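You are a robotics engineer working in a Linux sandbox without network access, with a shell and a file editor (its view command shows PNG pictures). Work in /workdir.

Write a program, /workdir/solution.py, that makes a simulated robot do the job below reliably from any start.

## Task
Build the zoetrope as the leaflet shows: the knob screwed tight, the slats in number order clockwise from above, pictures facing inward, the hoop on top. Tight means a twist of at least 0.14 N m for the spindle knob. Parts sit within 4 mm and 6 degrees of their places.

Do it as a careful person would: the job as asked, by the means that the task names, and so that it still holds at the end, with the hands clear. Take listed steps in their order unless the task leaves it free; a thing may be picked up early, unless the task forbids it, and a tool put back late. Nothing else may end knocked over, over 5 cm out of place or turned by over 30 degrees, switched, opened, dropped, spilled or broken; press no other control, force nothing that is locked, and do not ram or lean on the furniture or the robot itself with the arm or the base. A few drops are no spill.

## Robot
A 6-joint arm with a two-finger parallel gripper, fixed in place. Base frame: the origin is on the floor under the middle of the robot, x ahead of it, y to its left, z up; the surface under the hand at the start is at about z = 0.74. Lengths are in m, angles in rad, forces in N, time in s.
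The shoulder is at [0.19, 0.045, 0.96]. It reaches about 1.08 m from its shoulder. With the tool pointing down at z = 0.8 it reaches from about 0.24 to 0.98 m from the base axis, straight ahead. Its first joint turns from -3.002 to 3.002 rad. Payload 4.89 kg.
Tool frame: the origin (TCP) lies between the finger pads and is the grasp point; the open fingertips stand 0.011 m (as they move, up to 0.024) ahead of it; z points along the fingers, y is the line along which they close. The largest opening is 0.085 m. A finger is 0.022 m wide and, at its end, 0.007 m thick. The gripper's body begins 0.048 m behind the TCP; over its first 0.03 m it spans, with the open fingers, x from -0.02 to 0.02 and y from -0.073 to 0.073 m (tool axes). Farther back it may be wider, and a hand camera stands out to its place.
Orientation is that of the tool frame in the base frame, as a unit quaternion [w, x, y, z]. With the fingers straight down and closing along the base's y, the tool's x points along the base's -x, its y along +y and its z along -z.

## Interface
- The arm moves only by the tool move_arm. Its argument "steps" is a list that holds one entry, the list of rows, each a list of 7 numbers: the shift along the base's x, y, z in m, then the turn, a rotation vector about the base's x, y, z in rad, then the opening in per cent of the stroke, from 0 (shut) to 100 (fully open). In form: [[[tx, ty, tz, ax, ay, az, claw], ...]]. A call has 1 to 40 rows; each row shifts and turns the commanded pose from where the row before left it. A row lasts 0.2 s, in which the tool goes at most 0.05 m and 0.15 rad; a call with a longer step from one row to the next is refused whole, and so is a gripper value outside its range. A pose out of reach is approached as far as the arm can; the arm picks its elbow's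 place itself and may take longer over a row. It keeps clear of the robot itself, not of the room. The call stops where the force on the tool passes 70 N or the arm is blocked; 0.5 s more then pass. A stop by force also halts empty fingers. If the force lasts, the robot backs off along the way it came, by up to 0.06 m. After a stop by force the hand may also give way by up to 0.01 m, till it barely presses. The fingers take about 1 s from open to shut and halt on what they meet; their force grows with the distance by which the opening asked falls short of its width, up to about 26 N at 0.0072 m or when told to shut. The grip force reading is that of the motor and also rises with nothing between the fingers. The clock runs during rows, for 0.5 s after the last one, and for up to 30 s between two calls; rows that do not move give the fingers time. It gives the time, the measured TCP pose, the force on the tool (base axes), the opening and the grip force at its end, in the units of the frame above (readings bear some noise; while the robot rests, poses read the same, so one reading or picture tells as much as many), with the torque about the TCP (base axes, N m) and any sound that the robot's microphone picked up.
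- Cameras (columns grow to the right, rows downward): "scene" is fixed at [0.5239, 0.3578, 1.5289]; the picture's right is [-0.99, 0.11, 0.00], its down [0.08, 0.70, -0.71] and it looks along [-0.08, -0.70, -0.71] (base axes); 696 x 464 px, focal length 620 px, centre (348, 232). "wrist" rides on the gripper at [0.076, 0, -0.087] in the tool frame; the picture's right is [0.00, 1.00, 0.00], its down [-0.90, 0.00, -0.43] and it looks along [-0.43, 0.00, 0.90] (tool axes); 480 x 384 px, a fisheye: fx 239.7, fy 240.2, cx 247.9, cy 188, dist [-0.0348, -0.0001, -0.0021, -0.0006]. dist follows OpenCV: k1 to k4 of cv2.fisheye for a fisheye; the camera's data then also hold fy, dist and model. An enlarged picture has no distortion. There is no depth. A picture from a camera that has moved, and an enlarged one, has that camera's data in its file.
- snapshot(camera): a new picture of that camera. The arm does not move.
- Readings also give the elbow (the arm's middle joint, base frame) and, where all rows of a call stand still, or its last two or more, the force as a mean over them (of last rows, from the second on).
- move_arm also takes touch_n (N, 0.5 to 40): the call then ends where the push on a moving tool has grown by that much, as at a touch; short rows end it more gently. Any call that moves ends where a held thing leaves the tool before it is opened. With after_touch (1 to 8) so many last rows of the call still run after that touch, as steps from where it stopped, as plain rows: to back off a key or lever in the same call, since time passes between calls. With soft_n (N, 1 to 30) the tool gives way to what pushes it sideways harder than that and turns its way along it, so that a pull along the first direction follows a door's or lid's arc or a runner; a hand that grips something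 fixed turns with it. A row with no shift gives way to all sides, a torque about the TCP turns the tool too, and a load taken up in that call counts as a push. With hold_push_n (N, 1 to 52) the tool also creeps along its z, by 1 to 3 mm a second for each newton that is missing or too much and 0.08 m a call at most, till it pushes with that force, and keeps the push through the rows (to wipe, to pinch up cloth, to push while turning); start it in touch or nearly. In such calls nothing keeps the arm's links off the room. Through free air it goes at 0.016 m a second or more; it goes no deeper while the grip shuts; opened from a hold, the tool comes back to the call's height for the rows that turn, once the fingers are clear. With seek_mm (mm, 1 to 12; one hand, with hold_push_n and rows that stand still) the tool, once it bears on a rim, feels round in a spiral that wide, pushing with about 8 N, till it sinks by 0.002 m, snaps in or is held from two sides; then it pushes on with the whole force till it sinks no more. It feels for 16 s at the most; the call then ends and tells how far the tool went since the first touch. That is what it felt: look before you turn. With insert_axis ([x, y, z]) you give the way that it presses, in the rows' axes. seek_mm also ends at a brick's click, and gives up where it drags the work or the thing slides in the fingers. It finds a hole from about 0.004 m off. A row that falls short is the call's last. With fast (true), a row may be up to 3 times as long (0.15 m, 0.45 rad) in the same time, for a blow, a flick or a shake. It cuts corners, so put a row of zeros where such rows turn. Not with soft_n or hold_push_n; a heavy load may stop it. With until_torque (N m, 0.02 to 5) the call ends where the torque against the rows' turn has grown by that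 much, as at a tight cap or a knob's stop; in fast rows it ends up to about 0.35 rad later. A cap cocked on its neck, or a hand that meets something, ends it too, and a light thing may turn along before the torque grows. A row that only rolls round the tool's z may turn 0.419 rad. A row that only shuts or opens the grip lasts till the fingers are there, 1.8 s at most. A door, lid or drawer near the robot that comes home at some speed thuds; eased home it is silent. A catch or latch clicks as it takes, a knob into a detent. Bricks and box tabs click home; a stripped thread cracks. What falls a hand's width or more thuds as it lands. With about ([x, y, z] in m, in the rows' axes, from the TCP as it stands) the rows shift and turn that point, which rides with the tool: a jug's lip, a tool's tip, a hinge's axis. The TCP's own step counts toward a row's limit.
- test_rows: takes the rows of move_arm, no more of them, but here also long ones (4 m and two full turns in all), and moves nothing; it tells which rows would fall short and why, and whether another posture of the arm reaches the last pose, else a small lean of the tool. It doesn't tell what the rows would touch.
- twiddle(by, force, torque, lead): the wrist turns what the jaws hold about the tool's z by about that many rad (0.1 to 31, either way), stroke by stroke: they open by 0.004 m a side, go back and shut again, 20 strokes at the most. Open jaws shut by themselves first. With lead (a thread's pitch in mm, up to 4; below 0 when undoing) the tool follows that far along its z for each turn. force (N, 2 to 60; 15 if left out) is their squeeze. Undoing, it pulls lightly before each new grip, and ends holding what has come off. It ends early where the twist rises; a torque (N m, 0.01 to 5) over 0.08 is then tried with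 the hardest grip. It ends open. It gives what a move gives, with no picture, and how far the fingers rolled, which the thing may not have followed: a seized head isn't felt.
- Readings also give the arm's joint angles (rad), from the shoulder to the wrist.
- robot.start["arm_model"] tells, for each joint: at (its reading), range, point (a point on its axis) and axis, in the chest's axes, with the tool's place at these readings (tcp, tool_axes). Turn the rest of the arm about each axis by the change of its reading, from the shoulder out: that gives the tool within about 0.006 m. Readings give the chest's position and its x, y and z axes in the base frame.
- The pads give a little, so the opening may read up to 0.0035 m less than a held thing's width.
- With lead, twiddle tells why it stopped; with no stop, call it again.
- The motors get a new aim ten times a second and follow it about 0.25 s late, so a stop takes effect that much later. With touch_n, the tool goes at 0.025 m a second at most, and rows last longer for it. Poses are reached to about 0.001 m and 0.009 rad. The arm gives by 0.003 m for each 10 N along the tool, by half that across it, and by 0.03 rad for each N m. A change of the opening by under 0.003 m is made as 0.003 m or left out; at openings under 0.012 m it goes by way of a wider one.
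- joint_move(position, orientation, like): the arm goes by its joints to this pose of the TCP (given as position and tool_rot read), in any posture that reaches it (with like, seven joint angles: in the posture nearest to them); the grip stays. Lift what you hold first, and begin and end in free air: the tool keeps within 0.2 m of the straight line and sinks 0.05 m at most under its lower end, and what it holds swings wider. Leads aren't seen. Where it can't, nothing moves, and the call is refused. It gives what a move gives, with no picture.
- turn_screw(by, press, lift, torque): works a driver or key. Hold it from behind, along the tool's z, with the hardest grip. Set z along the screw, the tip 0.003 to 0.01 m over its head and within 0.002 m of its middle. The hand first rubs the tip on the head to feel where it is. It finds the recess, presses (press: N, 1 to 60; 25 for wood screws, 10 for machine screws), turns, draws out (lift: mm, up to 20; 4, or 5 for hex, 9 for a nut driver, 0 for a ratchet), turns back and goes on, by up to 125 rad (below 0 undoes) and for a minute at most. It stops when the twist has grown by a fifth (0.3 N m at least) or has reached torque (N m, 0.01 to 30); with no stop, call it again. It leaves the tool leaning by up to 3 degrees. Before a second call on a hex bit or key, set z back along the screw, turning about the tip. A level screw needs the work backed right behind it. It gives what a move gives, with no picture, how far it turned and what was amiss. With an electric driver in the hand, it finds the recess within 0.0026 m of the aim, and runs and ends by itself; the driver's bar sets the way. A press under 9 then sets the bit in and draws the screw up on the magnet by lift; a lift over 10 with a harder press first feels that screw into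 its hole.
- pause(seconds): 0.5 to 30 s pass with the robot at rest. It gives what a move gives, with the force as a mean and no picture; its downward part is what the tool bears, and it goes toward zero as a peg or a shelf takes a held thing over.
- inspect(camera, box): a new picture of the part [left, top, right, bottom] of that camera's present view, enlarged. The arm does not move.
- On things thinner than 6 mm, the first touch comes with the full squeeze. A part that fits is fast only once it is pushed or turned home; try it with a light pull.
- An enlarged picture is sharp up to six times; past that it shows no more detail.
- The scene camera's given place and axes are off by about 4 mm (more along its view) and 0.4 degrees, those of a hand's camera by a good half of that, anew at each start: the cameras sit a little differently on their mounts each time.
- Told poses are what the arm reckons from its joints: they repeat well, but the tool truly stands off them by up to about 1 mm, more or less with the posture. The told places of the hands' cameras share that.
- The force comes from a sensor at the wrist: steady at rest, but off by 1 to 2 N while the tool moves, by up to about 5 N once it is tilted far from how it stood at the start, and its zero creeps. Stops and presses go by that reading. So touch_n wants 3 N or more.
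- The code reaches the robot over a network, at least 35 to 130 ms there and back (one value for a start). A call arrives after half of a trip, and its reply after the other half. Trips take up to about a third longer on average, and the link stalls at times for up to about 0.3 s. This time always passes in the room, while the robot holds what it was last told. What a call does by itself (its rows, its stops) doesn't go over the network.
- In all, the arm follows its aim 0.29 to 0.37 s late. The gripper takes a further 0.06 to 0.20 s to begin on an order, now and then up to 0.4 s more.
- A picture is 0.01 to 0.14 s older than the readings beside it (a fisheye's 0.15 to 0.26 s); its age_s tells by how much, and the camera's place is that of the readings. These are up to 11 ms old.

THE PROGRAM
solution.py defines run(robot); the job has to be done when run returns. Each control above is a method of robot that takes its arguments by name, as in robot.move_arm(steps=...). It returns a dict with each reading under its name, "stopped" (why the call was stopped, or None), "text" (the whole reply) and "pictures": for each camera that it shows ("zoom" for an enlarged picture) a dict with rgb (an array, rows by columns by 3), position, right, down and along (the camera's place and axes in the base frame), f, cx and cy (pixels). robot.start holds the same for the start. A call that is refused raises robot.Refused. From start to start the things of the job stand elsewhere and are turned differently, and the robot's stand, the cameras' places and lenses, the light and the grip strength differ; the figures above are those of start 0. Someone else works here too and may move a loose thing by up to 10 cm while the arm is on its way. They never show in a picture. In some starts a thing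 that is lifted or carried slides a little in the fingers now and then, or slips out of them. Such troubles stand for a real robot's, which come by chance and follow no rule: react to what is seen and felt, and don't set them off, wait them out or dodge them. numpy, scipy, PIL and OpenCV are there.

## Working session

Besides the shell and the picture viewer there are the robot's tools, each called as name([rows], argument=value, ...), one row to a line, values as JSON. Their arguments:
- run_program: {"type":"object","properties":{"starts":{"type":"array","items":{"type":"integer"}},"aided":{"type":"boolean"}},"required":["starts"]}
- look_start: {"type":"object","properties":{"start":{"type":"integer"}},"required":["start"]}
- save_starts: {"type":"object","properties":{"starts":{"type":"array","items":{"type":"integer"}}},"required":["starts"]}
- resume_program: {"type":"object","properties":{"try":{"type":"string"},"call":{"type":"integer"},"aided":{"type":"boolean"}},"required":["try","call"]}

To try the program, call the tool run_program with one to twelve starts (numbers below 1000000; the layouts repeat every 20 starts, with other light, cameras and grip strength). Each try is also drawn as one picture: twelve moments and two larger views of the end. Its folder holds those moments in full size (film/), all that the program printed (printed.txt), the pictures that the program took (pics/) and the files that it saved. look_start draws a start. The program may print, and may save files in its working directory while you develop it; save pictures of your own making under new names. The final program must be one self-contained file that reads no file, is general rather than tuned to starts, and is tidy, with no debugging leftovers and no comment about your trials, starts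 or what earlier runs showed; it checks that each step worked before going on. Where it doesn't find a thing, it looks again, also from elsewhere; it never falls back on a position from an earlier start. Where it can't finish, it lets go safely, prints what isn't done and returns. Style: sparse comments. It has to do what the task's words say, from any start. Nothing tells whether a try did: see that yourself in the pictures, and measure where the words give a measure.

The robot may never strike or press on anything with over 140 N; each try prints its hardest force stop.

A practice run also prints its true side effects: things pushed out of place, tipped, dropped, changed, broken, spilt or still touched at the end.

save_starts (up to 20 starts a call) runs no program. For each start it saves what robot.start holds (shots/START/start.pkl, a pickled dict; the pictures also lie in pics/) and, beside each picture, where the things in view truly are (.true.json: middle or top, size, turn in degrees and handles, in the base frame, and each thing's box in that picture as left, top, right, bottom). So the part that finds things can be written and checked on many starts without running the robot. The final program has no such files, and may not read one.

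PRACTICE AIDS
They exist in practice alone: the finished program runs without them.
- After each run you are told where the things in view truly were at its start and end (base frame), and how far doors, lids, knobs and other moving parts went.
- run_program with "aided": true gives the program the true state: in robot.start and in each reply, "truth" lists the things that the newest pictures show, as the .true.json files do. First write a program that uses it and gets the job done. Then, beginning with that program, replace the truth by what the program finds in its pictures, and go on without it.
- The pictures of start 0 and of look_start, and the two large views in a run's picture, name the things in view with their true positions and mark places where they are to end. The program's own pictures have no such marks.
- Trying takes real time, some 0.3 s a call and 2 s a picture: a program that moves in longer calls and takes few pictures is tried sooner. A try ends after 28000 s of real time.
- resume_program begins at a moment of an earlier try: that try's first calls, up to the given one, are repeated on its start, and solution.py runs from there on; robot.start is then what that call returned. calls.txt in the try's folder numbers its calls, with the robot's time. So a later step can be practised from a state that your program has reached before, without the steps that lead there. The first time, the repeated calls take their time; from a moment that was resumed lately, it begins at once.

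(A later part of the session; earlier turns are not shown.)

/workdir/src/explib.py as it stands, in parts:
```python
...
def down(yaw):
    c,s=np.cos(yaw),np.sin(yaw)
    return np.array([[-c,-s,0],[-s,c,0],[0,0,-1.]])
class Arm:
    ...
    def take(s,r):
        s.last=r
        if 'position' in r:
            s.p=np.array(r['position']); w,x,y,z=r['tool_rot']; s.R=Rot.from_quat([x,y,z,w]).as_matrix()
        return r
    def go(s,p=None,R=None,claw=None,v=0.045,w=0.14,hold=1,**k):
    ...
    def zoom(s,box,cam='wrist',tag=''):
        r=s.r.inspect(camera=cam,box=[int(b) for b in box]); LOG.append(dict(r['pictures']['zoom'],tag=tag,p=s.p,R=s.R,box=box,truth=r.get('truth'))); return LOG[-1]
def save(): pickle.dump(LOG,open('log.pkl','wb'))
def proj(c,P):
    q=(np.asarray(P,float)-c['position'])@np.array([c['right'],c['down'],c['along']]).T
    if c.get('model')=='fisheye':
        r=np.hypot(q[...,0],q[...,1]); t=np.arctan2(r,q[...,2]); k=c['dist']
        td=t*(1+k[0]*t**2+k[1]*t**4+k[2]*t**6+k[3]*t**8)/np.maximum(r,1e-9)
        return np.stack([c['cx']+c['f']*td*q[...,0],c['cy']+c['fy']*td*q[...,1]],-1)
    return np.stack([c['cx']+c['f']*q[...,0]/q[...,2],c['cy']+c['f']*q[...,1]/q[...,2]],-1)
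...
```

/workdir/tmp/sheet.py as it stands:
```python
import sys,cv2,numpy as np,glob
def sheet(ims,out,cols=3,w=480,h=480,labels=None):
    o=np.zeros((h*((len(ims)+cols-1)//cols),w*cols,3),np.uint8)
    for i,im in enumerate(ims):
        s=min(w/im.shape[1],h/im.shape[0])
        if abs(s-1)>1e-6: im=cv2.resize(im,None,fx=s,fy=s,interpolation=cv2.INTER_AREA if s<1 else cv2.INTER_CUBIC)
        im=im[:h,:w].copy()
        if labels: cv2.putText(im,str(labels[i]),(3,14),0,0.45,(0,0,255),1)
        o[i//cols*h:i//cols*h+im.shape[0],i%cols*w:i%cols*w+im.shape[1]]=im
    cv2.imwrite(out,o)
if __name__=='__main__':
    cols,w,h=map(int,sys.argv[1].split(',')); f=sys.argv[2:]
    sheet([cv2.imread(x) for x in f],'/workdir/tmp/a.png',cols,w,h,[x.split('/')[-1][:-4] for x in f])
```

View /workdir/tmp/a.png

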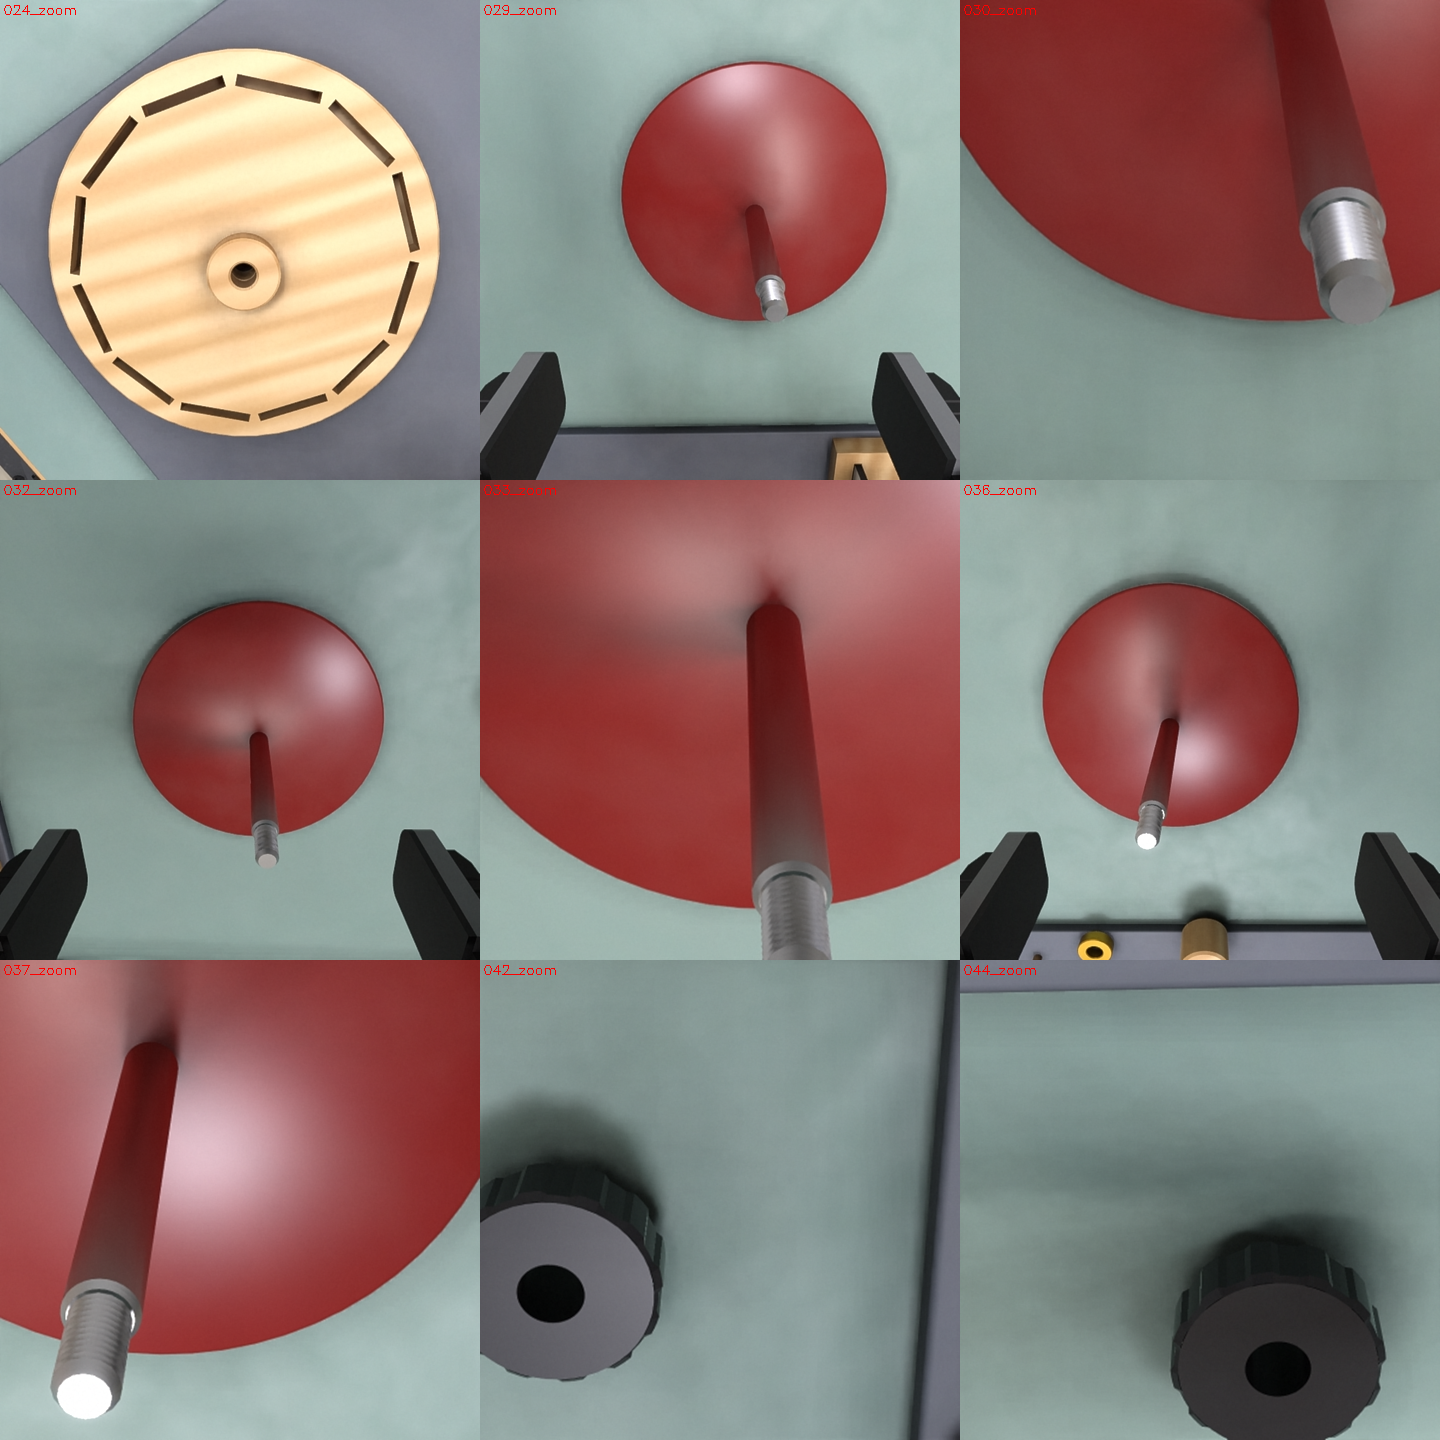

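```bash
cd /workdir; cat > src/e3.py <<'E'
def run(robot):
    a=Arm(robot)
    a.go([0.3,-0.45,0.93],down(-1.2))
    def test(P,R):
        d=np.array(P)-a.p; rv=Rot.from_matrix(R@a.R.T).as_rotvec()
        r=robot.test_rows(steps=[[[*map(float,d),*map(float,rv),100]]])
        return r
    r=test([-0.015,-0.603,0.93],down(-0.8)); print(r)
    for z in (0.78,0.93,1.1):
        for rad in (0.45,0.6,0.75,0.9):
            out=[]
            for ang in (-80,-85,-90,-95,-100,-105,-110):
                t=np.radians(ang)
                r=test([rad*np.cos(t),rad*np.sin(t),z],down(-1.5))
                out.append(r['text'])
            print(z,rad,*out,sep='\n   ')
    r=a.go([-0.015,-0.603,0.93],down(-0.8)); print(r['text'])
    r=a.go([-0.015,-0.603,0.88],down(-0.8)); print(r['text'])
E
cat src/explib.py src/e3.py > solution.py
```

```text
(no output)
```

run_program(starts=[8], aided=true)

```text
start 8: the program ran to its end; ended at 14 s after 88 calls; force stops 0; side effects: none; picture: runs/006_start8/film.png
truly, at the start (base frame, m): wooden column middle [0.43, -0.283, 0.763], turned 19.0 degrees; brass collar middle [0.687, -0.156, 0.752], turned -34.0 degrees; ball bearing middle [0.678, -0.239, 0.752], turned 23.0 degrees; drum floor middle [0.53, -0.109, 0.762], turned -57.0 degrees; brass collar middle [0.49, -0.33, 0.752], turned -19.0 degrees; picture slat middle [0.216, -0.696, 0.793], turned -137.0 degrees; picture slat middle [0.211, -0.625, 0.793], turned -137.0 degrees; picture slat middle [0.151, -0.757, 0.793], turned -137.0 degrees; picture slat middle [0.08, -0.748, 0.793], turned -137.0 degrees; picture slat middle [0.146, -0.687, 0.793], turned -137.0 degrees; picture slat middle [0.183, -0.727, 0.793], turned -137.0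 degrees; picture slat middle [0.244, -0.594, 0.793], turned -137.0 degrees; picture slat middle [0.249, -0.665, 0.793], turned -137.0 degrees; picture slat middle [0.113, -0.717, 0.793], turned -137.0 degrees; picture slat middle [0.118, -0.788, 0.793], turned -137.0 degrees; picture slat middle [0.178, -0.656, 0.793], turned -137.0 degrees
truly, at the end (base frame, m): wooden column middle [0.43, -0.283, 0.763], turned 19.0 degrees; brass collar middle [0.687, -0.156, 0.752], turned -34.0 degrees; ball bearing middle [0.678, -0.239, 0.752], turned 23.0 degrees; drum floor middle [0.53, -0.109, 0.762], turned -57.0 degrees; brass collar middle [0.49, -0.33, 0.752], turned -19.0 degrees; picture slat middle [0.216, -0.696, 0.793], turned -137.0 degrees; picture slat middle [0.211, -0.625, 0.793], turned -137.0 degrees; picture slat middle [0.151, -0.757, 0.793], turned -137.0 degrees; picture slat middle [0.08, -0.748, 0.793], turned -137.0 degrees; picture slat middle [0.146, -0.687, 0.793], turned -137.0 degrees; picture slat middle [0.183, -0.727, 0.793], turned -137.0 degrees; picture slat middle [0.244, -0.594, 0.793], turned -137.0 degrees; picture slat middle [0.249, -0.665, 0.793], turned -137.0 degrees; picture slat middle [0.113, -0.717, 0.793], turned -137.0 degrees; picture slat middle [0.118, -0.788, 0.793], turned -137.0 degrees; picture slat middle [0.178, -0.656, 0.793], turned -137.0 degrees
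reaches the last pose from here; it does with the tool turned by [-0.524, -0.035, 0.0] rad about the base axes)
   would fall short: row 1 (row 1: joint 3 at its end (1 is at the shoulder); short by 0.07 m and 0.035 rad; no clear posture reaches the last pose from here; it does with the tool turned by [-0.524, -0.035, 0.0] rad about the base axes)
   would fall short: row 1 (row 1: joint 3 at its end (1 is at the shoulder); short by 0.077 m and 0.035 rad; no clear posture reaches the last pose from here; it does with the tool turned by [-0.524, -0.035, 0.0] rad about the base axes)
   would fall short: row 1 (row 1: joint 3 at its end (1 is at the shoulder); short by 0.083 m and 0.035 rad; no clear posture reaches the last pose from here)
   would fall short: row 1 (row 1: joint 3 at its end (1 is at the shoulder); short by 0.089 m and 0.035 rad; no clear posture reaches the last pose from here)
   would fall short: row 1 (row 1: the arm would meet the robot's body; short by 0.309 m and 0.122 rad; no clear posture reaches the last pose from here)
go [-0.015 -0.603  0.93 ] -> [ 3.000e-04 -5.959e-01  9.299e-01] rot err [ 0.0013 -0.0071  0.0208] None [-0.5, -0.3, 0.0] 0.0851 13.2 []
clock: 13.2
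position: [0.0003, -0.5959, 0.9299]
tool_rot: [-0.003, 0.399, 0.917, -0.002]
contact_force: [-0.5, -0.3, 0.0]
wrist_torque: [0.05, -0.07, 0.01]
gripper_width: 0.0851
finger_force: 0.1
joint angles: [-1.894, 0.337, 0.0, 1.74, 2.077, 1.576, -1.075]
elbow: [0.022, -0.135, 1.3609]
out of reach, approached as far as the arm can: row 8 (row 8: the arm would meet the robot's body; short by 0.016 m and 0.017 rad)
joints allow a turn about the tool's z of: [4.014, -1.92]
chest position: [-0.0001, 0.0001, 0.9599]
chest axes: [[1.0, 0.0, 0.0], [0.0, 1.0, 0.0], [0.0, 0.0, 1.0]]
go [-0.015 -0.603  0.88 ] -> [-9.000e-04 -5.968e-01  9.270e-01] rot err [ 0.0003 -0.0045  0.0208] None [-0.5, 0.1, 0.0] 0.0851 14.2 []
clock: 14.2
position: [-0.0009, -0.5968, 0.927]
tool_rot: [-0.002, 0.399, 0.917, -0.001]
contact_force: [-0.5, 0.1, 0.0]
wrist_torque: [0.0, -0.07, 0.0]
gripper_width: 0.0851
finger_force: 0.0
joint angles: [-1.895, 0.342, 0.0, 1.74, 2.084, 1.576, -1.075]
elbow: [0.021, -0.1371, 1.36]
out of reach, approached as far as the arm can: row 1 (row 1: the arm would meet the robot's body; short by 0.023 m and 0.017 rad)
joints allow a turn about the tool's z of: [4.014, -1.92]
chest position: [-0.0001, 0.0001, 0.9599]
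chest axes: [[1.0, 0.0, 0.0], [0.0, 1.0, 0.0], [0.0, 0.0, 1.0]]
```

```bash
cd /workdir; head -3 runs/006_start8/printed.txt | cut -c1-600; sed -n '3,100p' runs/006_start8/printed.txt | sed -E 's/would fall short: row 1 \(row 1: //; s/the arm would meet the robot.s body/BODY/; s/no clear posture reaches the last pose from here/NOPOST/; s/it does with the tool turned by/TURN/; s/rad about the base axes//; s/\(1 is at the shoulder\)//' | cut -c1-150 | head -72
```

```text
go [ 0.3  -0.45  0.93] -> [ 0.2999 -0.4495  0.9301] rot err [-0.001   0.0056 -0.0018] None [-0.3, 0.2, 0.0] 0.0851 2.7 []
{'stopped': None, 'text': "would fall short: row 1 (row 1: the arm would meet the robot's body; short by 0.016 m and 0.017 rad; no clear posture reaches the last pose from here; it does with the tool turned by [-0.175, 0.192, 0.0] rad about the base axes)", 'would fall short': "row 1 (row 1: the arm would meet the robot's body; short by 0.016 m and 0.017 rad; no clear posture reaches the last pose from here; it does with the tool turned by [-0.175, 0.192, 0.0] rad about the base axes)", 'truth': [{'name': 'wooden column', 'centre': [0.43, -0.283, 0.763], 'size': [0.032, 0.032, 0.03], 'yaw': 19
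0.78
0.78
   0.45
   every row is in reach
   every row is in reach
   BODY; short by 0.022 m and 0.017 rad; NOPOST; TURN [-0.017, 0.262, 0.0] )
   BODY; short by 0.048 m and 0.035 rad; NOPOST; TURN [-0.035, 0.524, 0.0] )
   BODY; short by 0.086 m and 0.07 rad; NOPOST)
   BODY; short by 0.129 m and 0.087 rad; NOPOST)
   BODY; short by 0.188 m and 0.122 rad; NOPOST)
0.78
   0.6
   every row is in reach
   every row is in reach
   every row is in reach
   BODY; short by 0.014 m and 0.017 rad; NOPOST; TURN [-0.017, 0.262, 0.0] )
   BODY; short by 0.135 m and 0.087 rad; NOPOST; TURN [-0.017, 0.262, 0.0] )
   BODY; short by 0.189 m and 0.105 rad; NOPOST; TURN [-0.035, 0.524, 0.0] )
   BODY; short by 0.23 m and 0.122 rad; NOPOST; TURN [0.349, 0.401, 0.0] )
0.78
   0.75
   every row is in reach
   every row is in reach
   every row is in reach
   every row is in reach
   every row is in reach
   every row is in reach
   BODY; short by 0.279 m and 0.14 rad; another posture of the arm reaches the last pose)
0.78
   0.9
   every row is in reach
   every row is in reach
   every row is in reach
   every row is in reach
   every row is in reach
   every row is in reach
   every row is in reach
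0.93
   0.45
   every row is in reach
   every row is in reach
   BODY; short by 0.005 m and 0.0 rad; NOPOST; TURN [-0.017, 0.262, 0.0] )
   BODY; short by 0.048 m and 0.035 rad; NOPOST; TURN [-0.017, 0.262, 0.0] )
   BODY; short by 0.097 m and 0.07 rad; NOPOST; TURN [-0.035, 0.524, 0.0] )
   BODY; short by 0.148 m and 0.105 rad; NOPOST; TURN [0.349, 0.401, 0.0] )
   BODY; short by 0.195 m and 0.122 rad; NOPOST)
0.93
   0.6
   every row is in reach
   every row is in reach
   every row is in reach
   BODY; short by 0.054 m and 0.035 rad; NOPOST; TURN [-0.017, 0.262, 0.0] )
   BODY; short by 0.095 m and 0.07 rad; NOPOST; TURN [-0.035, 0.524, 0.0] )
   BODY; short by 0.127 m and 0.07 rad; NOPOST)
   BODY; short by 0.177 m and 0.105 rad; NOPOST)
0.93
   0.75
   every row is in reach
   every row is in reach
   every row is in reach
   every row is in reach
   every row is in reach
   BODY; short by 0.203 m and 0.105 rad; NOPOST; TURN [-0.017, 0.262, 0.0] )
   BODY; short by 0.283 m and 0.14 rad; NOPOST; TURN [0.175, 0.192, 0.0] )
0.93
   0.9
   every row is in reach
   every row is in reach
   every row is in reach
   joint 3 at its end ; short by 0.009 m and 0.0 rad; NOPOST; TURN [-0.349, -0.401, 0.0] )
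   joint 3 at its end ; short by 0.014 m and 0.0 rad; NOPOST; TURN [-0.524, -0.035, 0.0] )
   joint 3 at its end ; short by 0.021 m and 0.017 rad; NOPOST; TURN [-0.524, -0.035, 0.0] )
   joint 3 at its end ; short by 0.026 m and 0.017 rad; NOPOST; TURN [-0.524, -0.035, 0.0] )
```

```bash
cd /workdir
cat > src/vis0.py <<'E'
import numpy as np, cv2, pickle
from scipy.spatial.transform import Rotation as Rot
from scipy.optimize import least_squares
class View:
    def __init__(s,c,fix=None):
        s.rgb=c['rgb']; s.f,s.cx,s.cy=c['f'],c['cx']-.5,c['cy']-.5
        A=np.array([c['right'],c['down'],c['along']]).T
        u,_,vt=np.linalg.svd(A); s.A0=u@vt; s.p0=np.array(c['position'])
        s.img=cv2.GaussianBlur(s.rgb.astype(np.float32),(0,0),0.8)
        s.set(np.zeros(6) if fix is None else fix)
    def set(s,fix):
        s.p=s.p0+s.A0@fix[:3]; s.A=s.A0@Rot.from_rotvec(fix[3:]).as_matrix()
    def px(s,P):
        q=(np.asarray(P,float)-s.p)@s.A
        return np.stack([s.cx+s.f*q[...,0]/q[...,2],s.cy+s.f*q[...,1]/q[...,2]],-1)
    def on(s,uv,z):
        uv=np.asarray(uv,float)
        d=np.stack([(uv[...,0]-s.cx)/s.f,(uv[...,1]-s.cy)/s.f,np.ones(uv.shape[:-1])],-1)@s.A.T
        return s.p+d*((z-s.p[2])/d[...,2])[...,None]
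    def at(s,uv,img=None):
        uv=uv.astype(np.float32)
        return cv2.remap(s.img if img is None else img,uv[...,0],uv[...,1],cv2.INTER_CUBIC,borderMode=cv2.BORDER_REPLICATE)
    def top(s,c,half,res):
        g=np.arange(-half,half,res); X,Y=np.meshgrid(g+c[0],c[1]-g)
        return s.at(s.px(np.stack([X,Y,np.full_like(X,c[2])],-1)),s.rgb)
def edges(v,P,N,reach,sign=0,chan=None):
    a=v.px(P); T=np.cross(N,[0,0,1.]) if N.shape[-1]==3 else None
    t=v.px(P+1e-4*T)-a; n=np.stack([t[:,1],-t[:,0]],-1); n/=np.linalg.norm(n,axis=1)[:,None]
    n*=np.sign(np.sum(n*(v.px(P+1e-4*N)-a),1))[:,None]
    k=np.arange(-reach-1,reach+1.01,0.5)
    pr=v.at(a[:,None]+n[:,None]*k[None,:,None])
    g=pr[:,2:]-pr[:,:-2]
    g=np.linalg.norm(g,axis=-1) if sign==0 else sign*g@(np.ones(3)/3 if chan is None else np.array(chan))
    i=np.argmax(g[:,1:-1],1)+1; r=np.arange(len(a))
    l,m,h=g[r,i-1],g[r,i],g[r,i+1]
    off=k[i+1]+0.5*np.clip(0.5*(l-h)/np.minimum(l-2*m+h,-1e-6),-1,1)
    return a+n*off[:,None],n,m
E
cat > tmp/cal.py <<'E'
import sys; sys.path.insert(0,'/workdir/src')
from vis0 import *
L=[c for c in pickle.load(open('runs/005_start8/log.pkl','rb')) if c['tag']=='drum']
V=[View(c) for c in L]
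def slots(c,yaw,r,l,w):
    P=[];N=[]
    for k in range(12):
        a=yaw+k*np.pi/6; e=np.array([np.cos(a),np.sin(a),0]); t=np.array([-e[1],e[0],0])
        for s in (-1,1):
            for u in np.linspace(-.013,.013,7): P.append(c+e*(r+s*w/2)+t*u); N.append(s*e)
            for u in (-.0008,.0008): P.append(c+e*(r+u)+t*s*l/2); N.append(s*t)
    return np.array(P),np.array(N)
x=np.r_[np.zeros(6),0.53,-0.109,0.762,np.radians(-57),0.074,0.035,0.005]
from sheet import sheet
def draw():
    ims=[]
    for v in V[:6]:
        v.set(x[:6]); im=cv2.resize(v.rgb[...,::-1],None,fx=1,fy=1)
        for p in v.px(slots(x[6:9],*x[9:])[0]): cv2.circle(im,tuple(int(round(q*16)) for q in p),12,(0,0,255),-1,shift=4)
        ims.append(im)
    sheet(ims,'tmp/a.png')
for reach in (10,6,4,3,2,2):
    P,N=slots(x[6:9],*x[9:]); obs=[]
    for v in V:
        v.set(x[:6]); obs.append(edges(v,P,N,reach,1))
    def res(y):
        P,_=slots(y[6:9],*y[9:]); o=[]
        for v,(q,n,m) in zip(V,obs):
            v.set(y[:6]); o.append(np.sum((v.px(P)-q)*n,1)*(m>10))
        return np.r_[np.concatenate(o),y[:3]/0.002,y[3:6]/0.004]
    s=least_squares(res,x,loss='soft_l1',f_scale=0.3,x_scale=1e-3); x=s.x
    print(reach,np.round(x,5),np.median(np.abs(s.fun)))
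for v,(q,n,m) in zip(V,obs):
    v.set(x[:6])
    s=least_squares(lambda y:np.sum((v.px(slots(y[:3],y[3],*x[10:])[0])-q)*n,1)*(m>10),x[6:10],loss='soft_l1',f_scale=0.3,x_scale=1e-3)
    print(np.round((s.x-x[6:10])*1000,2),np.median(np.abs(s.fun)),v.f)
draw()
E
cd /workdir; PYTHONPATH=tmp python3 tmp/cal.py
```

```text
Traceback (most recent call last):
  File "/workdir/tmp/cal.py", line 2, in <module>
    from vis0 import *
  File "/workdir/src/vis0.py", line 1, in <module>
    import numpy as np, cv2, pickle
ModuleNotFoundError: No module named 'cv2'
```

View /workdir/tmp/a.png

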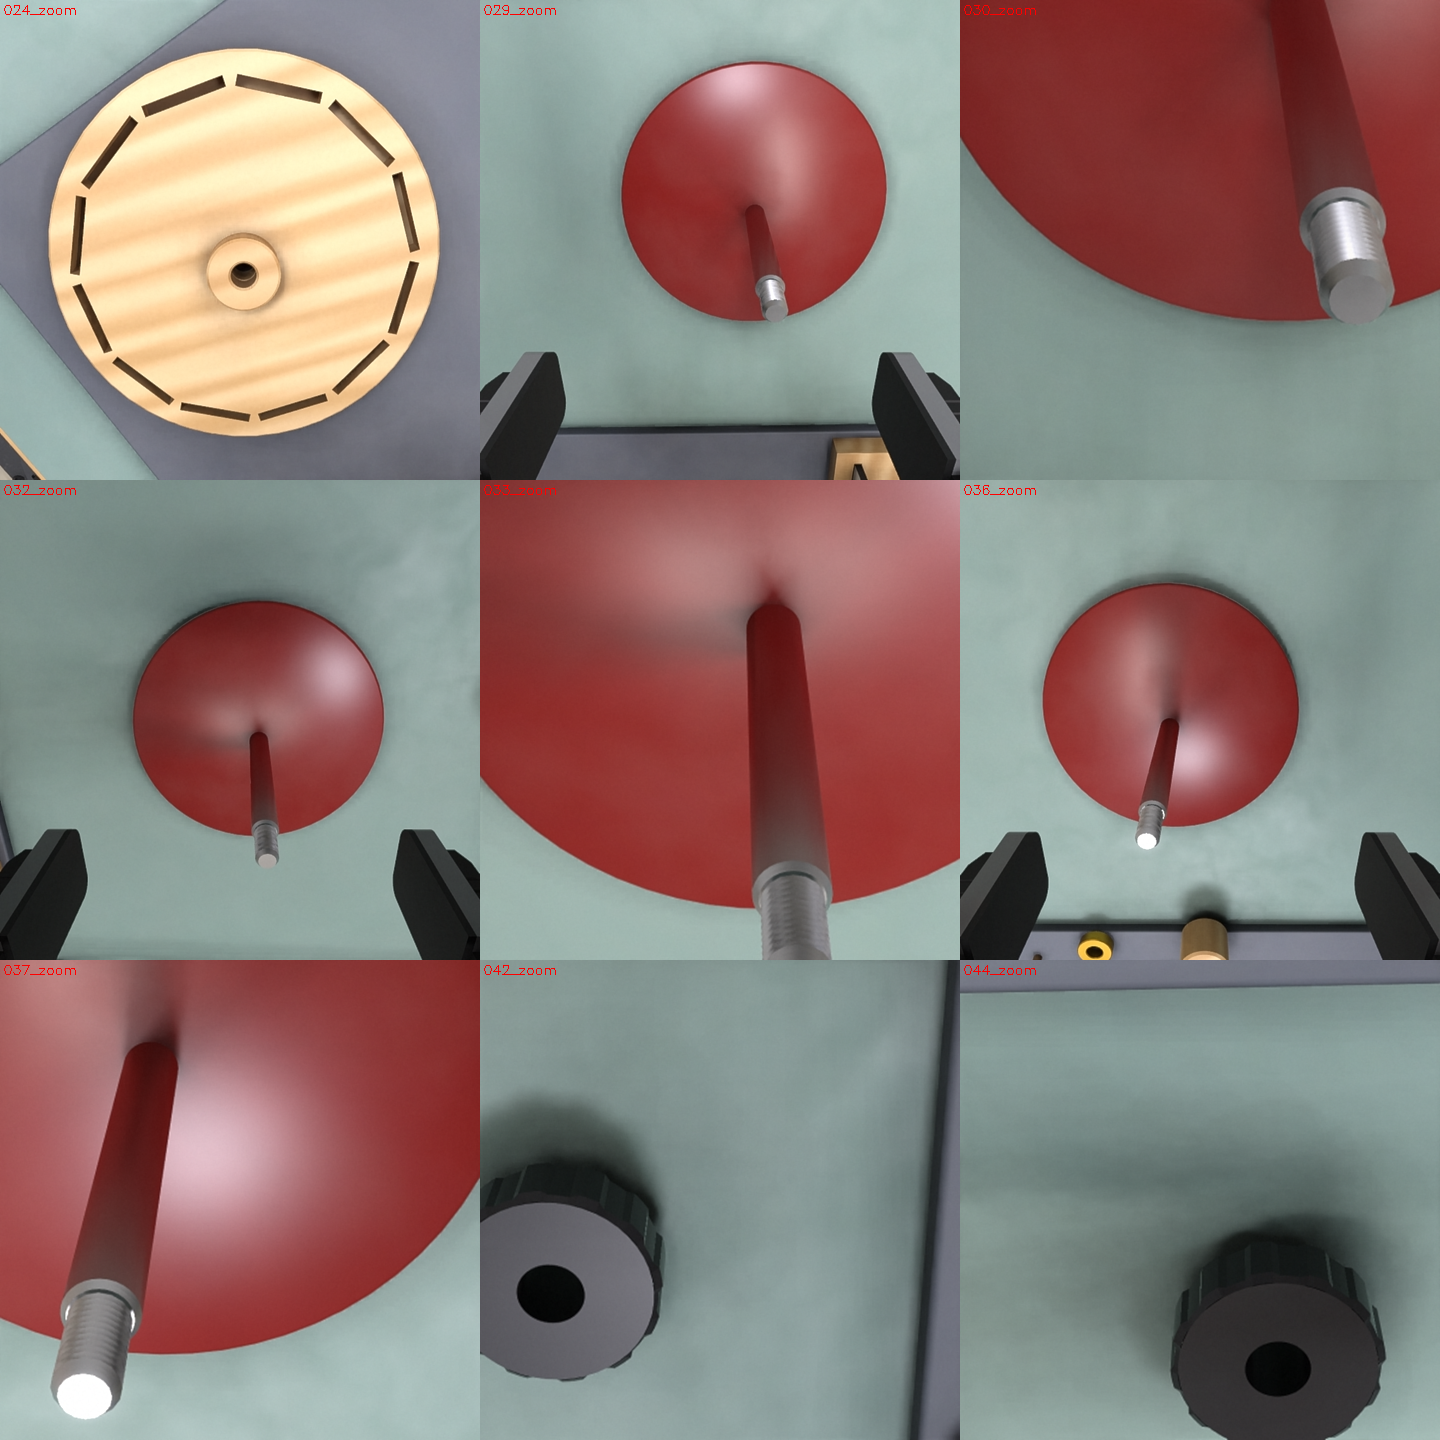

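```bash
cd /workdir; python3 tmp/cal.py
```

```text
10 [ 1.6600e-03 -6.0000e-05 -4.6000e-04  3.1300e-03 -1.6900e-03 -6.5000e-04
  5.3077e-01 -1.0908e-01  7.6585e-01 -9.9774e-01  7.3940e-02  3.4550e-02
  4.2800e-03] 0.17444034572978157
6 [ 1.6600e-03  8.0000e-05 -7.5000e-04  3.1500e-03 -1.6900e-03 -6.9000e-04
  5.3076e-01 -1.0908e-01  7.6613e-01 -9.9779e-01  7.3950e-02  3.4530e-02
  4.2900e-03] 0.18695625951778239
4 [ 1.6600e-03  8.0000e-05 -7.2000e-04  3.1800e-03 -1.7000e-03 -6.9000e-04
  5.3076e-01 -1.0908e-01  7.6611e-01 -9.9778e-01  7.3940e-02  3.4530e-02
  4.2800e-03] 0.18475256440392523
3 [ 1.6600e-03  1.0000e-04 -7.8000e-04  3.1600e-03 -1.7000e-03 -6.8000e-04
  5.3076e-01 -1.0908e-01  7.6617e-01 -9.9780e-01  7.3940e-02  3.4530e-02
  4.2800e-03] 0.18510468496801447
2 [ 1.6600e-03  9.0000e-05 -7.5000e-04  3.1800e-03 -1.6800e-03 -7.0000e-04
  5.3076e-01 -1.0908e-01  7.6614e-01 -9.9776e-01  7.3950e-02  3.4530e-02
  4.2800e-03] 0.1860995212245108
2 [ 1.6600e-03  9.0000e-05 -7.6000e-04  3.1500e-03 -1.7000e-03 -6.7000e-04
  5.3076e-01 -1.0908e-01  7.6615e-01 -9.9782e-01  7.3950e-02  3.4540e-02
  4.2800e-03] 0.1857424140014236
[-0.01 -0.07 -0.04 -0.12] 0.10220192692372611 381.2
[-0.11 -0.04  0.05 -0.51] 0.0878351831567106 380.4
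[-0.14  0.03  0.09 -0.16] 0.12259715842912461 380.5
[ 0.03  0.05 -0.08 -0.3 ] 0.09794681912745731 380.5
[-0.05 -0.03 -0.28  0.21] 0.0840715645127986 642.4
[0.07 0.13 0.44 0.75] 0.1049062584166882 642.4
[-0.03 -0.07  0.12 -0.07] 0.06934957326896395 643.9
[ 0.12  0.13 -0.21  0.24] 0.07042780958681408 642.9
```

```bash
cd /workdir; cat > tmp/geo.py <<'E'
import sys; sys.path.insert(0,'/workdir/src')
from vis0 import *
from sheet import sheet
fix=np.array([1.66e-3,9e-5,-7.6e-4,3.15e-3,-1.7e-3,-6.7e-4])
L=pickle.load(open('runs/005_start8/log.pkl','rb')); L4=pickle.load(open('runs/004_start8/log.pkl','rb'))
def circ(c,r,n=72):
    a=np.arange(n)*2*np.pi/n; N=np.stack([np.cos(a),np.sin(a),0*a],-1); return c+r*N,N
def fitc(V,x,reaches,sign=0,chan=None,free=(0,1,2,3),side=None):
    x=np.array(x,float); free=list(free)
    for reach in reaches:
        P,N=circ(x[:3],x[3]); obs=[edges(v,P,N,reach,sign,chan) for v in V]
        W=[np.ones(len(P)) if side is None else (side*np.sum((v.p-P)*N,1)>0)*1. for v in V]
        def res(y):
            z=x.copy(); z[free]=y; P,_=circ(z[:3],z[3])
            return np.concatenate([np.sum((v.px(P)-q)*n,1)*w for v,(q,n,m),w in zip(V,obs,W)])
        s=least_squares(res,x[free],loss='cauchy',f_scale=0.5,x_scale=1e-3); x[free]=s.x
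    print(np.round(x,5),np.median(np.abs(s.fun[s.fun!=0]))); return x
if __name__=='__main__':
    B=[View(c,fix) for c in L if c['tag']=='base']; T=[View(c,fix) for c in L if c['tag']=='tip']
    b=fitc(B,[0.316,-0.415,0.745,0.065],[25,12,6,3,2],-1,[1,-.5,-.5])
    def tri(V,uv):
        s=least_squares(lambda P:np.concatenate([v.px(P)-q for v,q in zip(V,uv)]),[0.31,-0.41,0.8]); print(s.x,s.fun); return s.x
    t=tri([T[0],T[2]],[(399,301),(84,436)])
    t=fitc([T[0],T[2]],[*t,0.003],[4,3,2])
    sh=tri(T,[(383,226),(313,416),(101,356)])
    sh=fitc(T,[*sh,0.005],[4,3,2])
    ft=tri([T[1],T[2]],[(293,147),(151,105)])
    # rings: radial profiles on top plane
    for tag,c,z in (('col',[0.43,-0.283],0.778),('collar',[0.49,-0.33],0.756),('bearing',[0.678,-0.239],0.757),('drum',[0.53,-0.109],0.777)):
        v=[View(k,fix) for k in L4 if k['tag']==tag and k['f']>1000][0]
        x=fitc([v],[c[0]+.0007,c[1],z,0.0053],[14,8,4,2],1,free=(0,1,3))
        rr=np.arange(0.003,0.019,0.00005)
        pr=np.array([v.at(v.px(circ(x[:3],r)[0])[None])[0] for r in rr])
        g=np.median(np.linalg.norm(np.gradient(pr,axis=0),axis=-1),1)
        print(tag,[(round(rr[i]*1000,2),round(float(g[i]),1)) for i in range(1,len(g)-1) if g[i]>g[i-1] and g[i]>g[i+1] and g[i]>1.5])
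    K=[View(c,fix) for c in L if c['tag']=='knob']
    s=least_squares(lambda P:np.concatenate([v.px(P)-q for v,q in zip(K,[(71,334),(318,409)])]),[0.68,-0.3,0.76]); print(s.x,s.fun)
    k=fitc(K,[*s.x,0.004],[6,3,2],1); k2=fitc(K,[*k[:3],0.012],[10,6,3,2],-1)
E
python3 tmp/geo.py
```

```text
[ 0.33237 -0.41026  0.74938  0.06966] 0.209614619048686
[ 0.33193185 -0.41005814  0.86123717] [-2.27869569 -0.10394162 -2.41378304  0.01233218]
[ 0.33206 -0.41002  0.86111  0.00297] 0.6451812357481628
[ 0.33210445 -0.40986382  0.8443793 ] [-2.01644076 -0.37167198 -0.09893088  0.55030137 -1.66064732 -0.22803305]
[ 0.33195 -0.40986  0.84404  0.00501] 0.48551623156700463
[ 0.33214512 -0.41019531  0.75933096] [ 0.12556341  0.13952713  0.12980404 -0.13422701]
[ 0.42986 -0.28332  0.778    0.00559] 0.06780633442349134
col [(np.float64(5.6), 23.0), (np.float64(16.15), 11.1)]
[ 0.49094 -0.3307   0.756    0.00627] 0.05649236019856846
collar [(np.float64(5.45), 5.1), (np.float64(5.95), 3.5), (np.float64(6.3), 25.5), (np.float64(11.6), 20.6), (np.float64(12.0), 5.5), (np.float64(12.35), 3.2)]
[ 0.67904 -0.23948  0.757    0.00628] 0.07264216644724797
bearing [(np.float64(5.45), 6.6), (np.float64(5.9), 1.7), (np.float64(6.3), 24.2), (np.float64(13.65), 14.0), (np.float64(14.1), 1.8), (np.float64(14.4), 4.2)]
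[ 0.53099 -0.10919  0.777    0.00558] 0.06496083536319522
drum [(np.float64(5.6), 20.5), (np.float64(6.4), 1.7), (np.float64(16.1), 8.0)]
[ 0.70087899 -0.31239923  0.75714149] [-0.0555599   0.06219652 -0.05264204 -0.06811127]
[ 0.70091 -0.31247  0.75706  0.00434] 0.12055979476137746
[ 0.70085 -0.31243  0.75695  0.01312] 0.429844263825895
```

```bash
cd /workdir
cat >> src/explib.py <<'E'
def zoomat(a,P,rad,tag=''):
    c=dict(a.r.start['pictures']['wrist']); c['position']=a.p+a.R@[0.076,0,-0.086]
    c['right'],c['down'],c['along']=(a.R@np.array([[0,1,0],[-0.9024,0,-0.431],[-0.431,0,0.9024]]).T).T
    u,v=proj(c,P); h=max(40,rad/np.linalg.norm(P-c['position'])*240)
    return a.zoom([u-h,v-h,u+h,v+h],tag=tag)
def brief(r):
    print('   ',' | '.join(l for l in r['text'].split('\n') if not l.startswith(('chest','elbow','joint','clock'))))
E
cat > src/e4.py <<'E'
def run(robot):
    a=Arm(robot)
    S=np.array([0.33205,-0.4100]); R=down(-0.9)
    a.go([0.35,-0.35,0.93],R); a.go([0.35,-0.35,0.90],R)
    def step(d,n=1):
        r=a.take(robot.move_arm(steps=[[[*d,0,0,0,a.claw]]+[[0,0,0,0,0,0,a.claw]]*n])); print('step',d,r['position'],r['tool_rot'],r['joint angles'])
    for d in [[0,0,0]]+[[0.0002,0,0]]*6+[[-0.0002,0,0]]*8+[[0,0.0005,0]]*3+[[0,-0.0005,0]]*4+[[0,0,0.0005]]*3+[[0,0,-0.0005]]*4: step(d)
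    def ring(xy,z0,h,dia,grip,seat,tag):
        zt=z0+grip+0.024
        a.go([*a.p[:2],0.93]); a.go([*xy,0.93],R,claw=(dia+0.016)/0.085*100)
        a.go([*xy,zt+0.02],R); a.go([*xy,zt],R,v=0.01)
        brief(a.go(claw=0,hold=5))
        a.go([*a.p[:2],0.93]); a.go([*S,0.93],R)
        off=zt-z0
        a.go([*S,0.861+off+0.006],R)
        zoomat(a,np.array([*S,0.865]),0.03,tag)
        brief(a.go([*S,seat+off-0.002],R,touch_n=5,v=0.02))
        print(tag,'bottom at',a.p[2]-off,'seat',seat)
        brief(a.go(claw=(dia+0.01)/0.085*100,hold=3))
        a.go([*a.p[:2],0.93])
    ring([0.42986,-0.28332],0.748,0.03,0.032,0.016,0.760,'col')
    ring([0.49094,-0.3307],0.748,0.008,0.024,0.001,0.790,'collar')
    ring([0.67904,-0.23948],0.748,0.009,0.028,0.001,0.798,'bearing')
    ring([0.5309,-0.1091],0.748,0.029,0.032,0.019,0.807,'drum')
    ring([0.6878,-0.1563],0.748,0.008,0.024,0.001,0.836,'collar')
    zoomat(a,np.array([*S,0.83]),0.1,'stack')
    xy=[0.7009,-0.31245]; zt=0.740+0.007+0.024
    a.go([*xy,0.93],R,claw=55); a.go([*xy,zt+0.02],R); a.go([*xy,zt],R,v=0.01)
    brief(a.go(claw=0,hold=5))
    a.go([*a.p[:2],0.93]); a.go([*S,0.93],R); off=zt-0.74
    a.go([*S,0.861+off+0.006],R)
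    zoomat(a,np.array([*S,0.865]),0.03,'knob')
    brief(a.go([*S,0.85+off],R,touch_n=4,v=0.001))
    print('knob bottom',a.p[2]-off)
    for i in range(4):
        r=a.take(robot.twiddle(by=25,force=15,torque=0.2,lead=1.25)); brief(r); print('knob bottom',a.p[2]-off,r['clock'],[k for k in r])
        zoomat(a,np.array([*S,0.86]),0.03,'knob')
    save()
E
cat src/explib.py src/e4.py > solution.py
```

```text
(no output)
```

run_program(starts=[8], aided=true)

```text
start 8: the program ran to its end; ended at 342 s after 109 calls; force stops 0; side effects: none; picture: runs/007_start8/film.png
truly, at the start (base frame, m): wooden column middle [0.43, -0.283, 0.763], turned 19.0 degrees; brass collar middle [0.687, -0.156, 0.752], turned -34.0 degrees; ball bearing middle [0.678, -0.239, 0.752], turned 23.0 degrees; drum floor middle [0.53, -0.109, 0.762], turned -57.0 degrees; brass collar middle [0.49, -0.33, 0.752], turned -19.0 degrees; picture slat middle [0.216, -0.696, 0.793], turned -137.0 degrees; picture slat middle [0.211, -0.625, 0.793], turned -137.0 degrees; picture slat middle [0.151, -0.757, 0.793], turned -137.0 degrees; picture slat middle [0.08, -0.748, 0.793], turned -137.0 degrees; picture slat middle [0.146, -0.687, 0.793], turned -137.0 degrees; picture slat middle [0.183, -0.727, 0.793], turned -137.0 degrees; picture slat middle [0.244, -0.594, 0.793], turned -137.0 degrees; picture slat middle [0.249, -0.665, 0.793], turned -137.0 degrees; picture slat middle [0.113, -0.717, 0.793], turned -137.0 degrees; picture slat middle [0.118, -0.788, 0.793], turned -137.0 degrees; picture slat middle [0.178, -0.656, 0.793], turned -137.0 degrees
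truly, at the end (base frame, m): brass collar middle [0.332, -0.41, 0.838], turned -35.0 degrees; drum floor middle [0.332, -0.41, 0.819], turned -57.0 degrees; picture slat middle [0.216, -0.696, 0.793], turned -137.0 degrees; picture slat middle [0.211, -0.625, 0.793], turned -137.0 degrees; picture slat middle [0.151, -0.757, 0.793], turned -137.0 degrees; picture slat middle [0.08, -0.748, 0.793], turned -137.0 degrees; picture slat middle [0.146, -0.687, 0.793], turned -137.0 degrees; picture slat middle [0.183, -0.727, 0.793], turned -137.0 degrees; picture slat middle [0.244, -0.594, 0.793], turned -137.0 degrees; picture slat middle [0.249, -0.665, 0.793], turned -137.0 degrees; picture slat middle [0.113, -0.717, 0.793], turned -137.0 degrees; picture slat middle [0.118, -0.788, 0.793], turned -137.0 degrees; picture slat middle [0.178, -0.656, 0.793], turned -137.0 degrees; picture slat middle [0.282, -0.634, 0.793], turned -137.0 degrees; top hoop middle [-0.009, -0.606, 0.755], turned -18.0 degrees; spindle knob middle [0.332, -0.41, 0.851], turned -39.0 degrees
, 0.01, 0.0] | gripper_width: 0.0275 | finger_force: 26.8 | stopped in row 19: the force on the tool changed by as much as was asked; the commanded pose now lies on the row's line, as far along as the tool got
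knob bottom 0.8504999999999999
    position: [0.3323, -0.4108, 0.8781] | tool_rot: [-0.001, 0.936, -0.351, 0.0] | contact_force: [0.2, 0.1, 0.0] | mean force: [-0.05, -0.09, 0.09] | wrist_torque: [0.01, 0.03, 0.01] | gripper_width: 0.0413 | finger_force: 0.0 | fingers rolled: 18.675 | strokes: 7
knob bottom 0.8471 229.7 ['stopped', 'text', 'clock', 'position', 'tool_rot', 'contact_force', 'mean force', 'wrist_torque', 'gripper_width', 'finger_force', 'joint angles', 'elbow', 'chest position', 'chest axes', 'fingers rolled', 'strokes', 'truth', 'pictures']
    position: [0.332, -0.4106, 0.8752] | tool_rot: [-0.001, 0.936, -0.351, -0.004] | contact_force: [-0.2, -0.7, 0.4] | mean force: [-0.12, -0.53, 0.38] | wrist_torque: [0.1, -0.04, 0.01] | gripper_width: 0.0413 | finger_force: 0.1 | fingers rolled: 15.708 | strokes: 6
knob bottom 0.8442 295.0 ['stopped', 'text', 'clock', 'position', 'tool_rot', 'contact_force', 'mean force', 'wrist_torque', 'gripper_width', 'finger_force', 'joint angles', 'elbow', 'chest position', 'chest axes', 'fingers rolled', 'strokes', 'truth', 'pictures']
    position: [0.3323, -0.4108, 0.8748] | tool_rot: [-0.001, 0.436, 0.9, -0.001] | contact_force: [-0.3, 0.2, 0.2] | mean force: [-0.19, 0.04, 0.41] | wrist_torque: [-0.01, -0.03, 0.0] | gripper_width: 0.0413 | finger_force: 0.1 | fingers rolled: 3.159 | strokes: 4 | stopped: the twist at the wrist rose to the torque asked for
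knob bottom 0.8438 329.6 ['stopped', 'text', 'clock', 'position', 'tool_rot', 'contact_force', 'mean force', 'wrist_torque', 'gripper_width', 'finger_force', 'joint angles', 'elbow', 'chest position', 'chest axes', 'fingers rolled', 'strokes', 'truth', 'pictures']
    position: [0.3323, -0.4109, 0.8749] | tool_rot: [-0.002, 0.45, 0.893, -0.002] | contact_force: [-0.2, -0.6, -0.1] | mean force: [-0.17, -0.54, -0.1] | wrist_torque: [0.11, -0.03, -0.02] | gripper_width: 0.0413 | finger_force: 0.1 | fingers rolled: 0.017 | strokes: 2 | stopped: the twist at the wrist rose to the torque asked for
knob bottom 0.8439 342.3 ['stopped', 'text', 'clock', 'position', 'tool_rot', 'contact_force', 'mean force', 'wrist_torque', 'gripper_width', 'finger_force', 'joint angles', 'elbow', 'chest position', 'chest axes', 'fingers rolled', 'strokes', 'truth', 'pictures']
```

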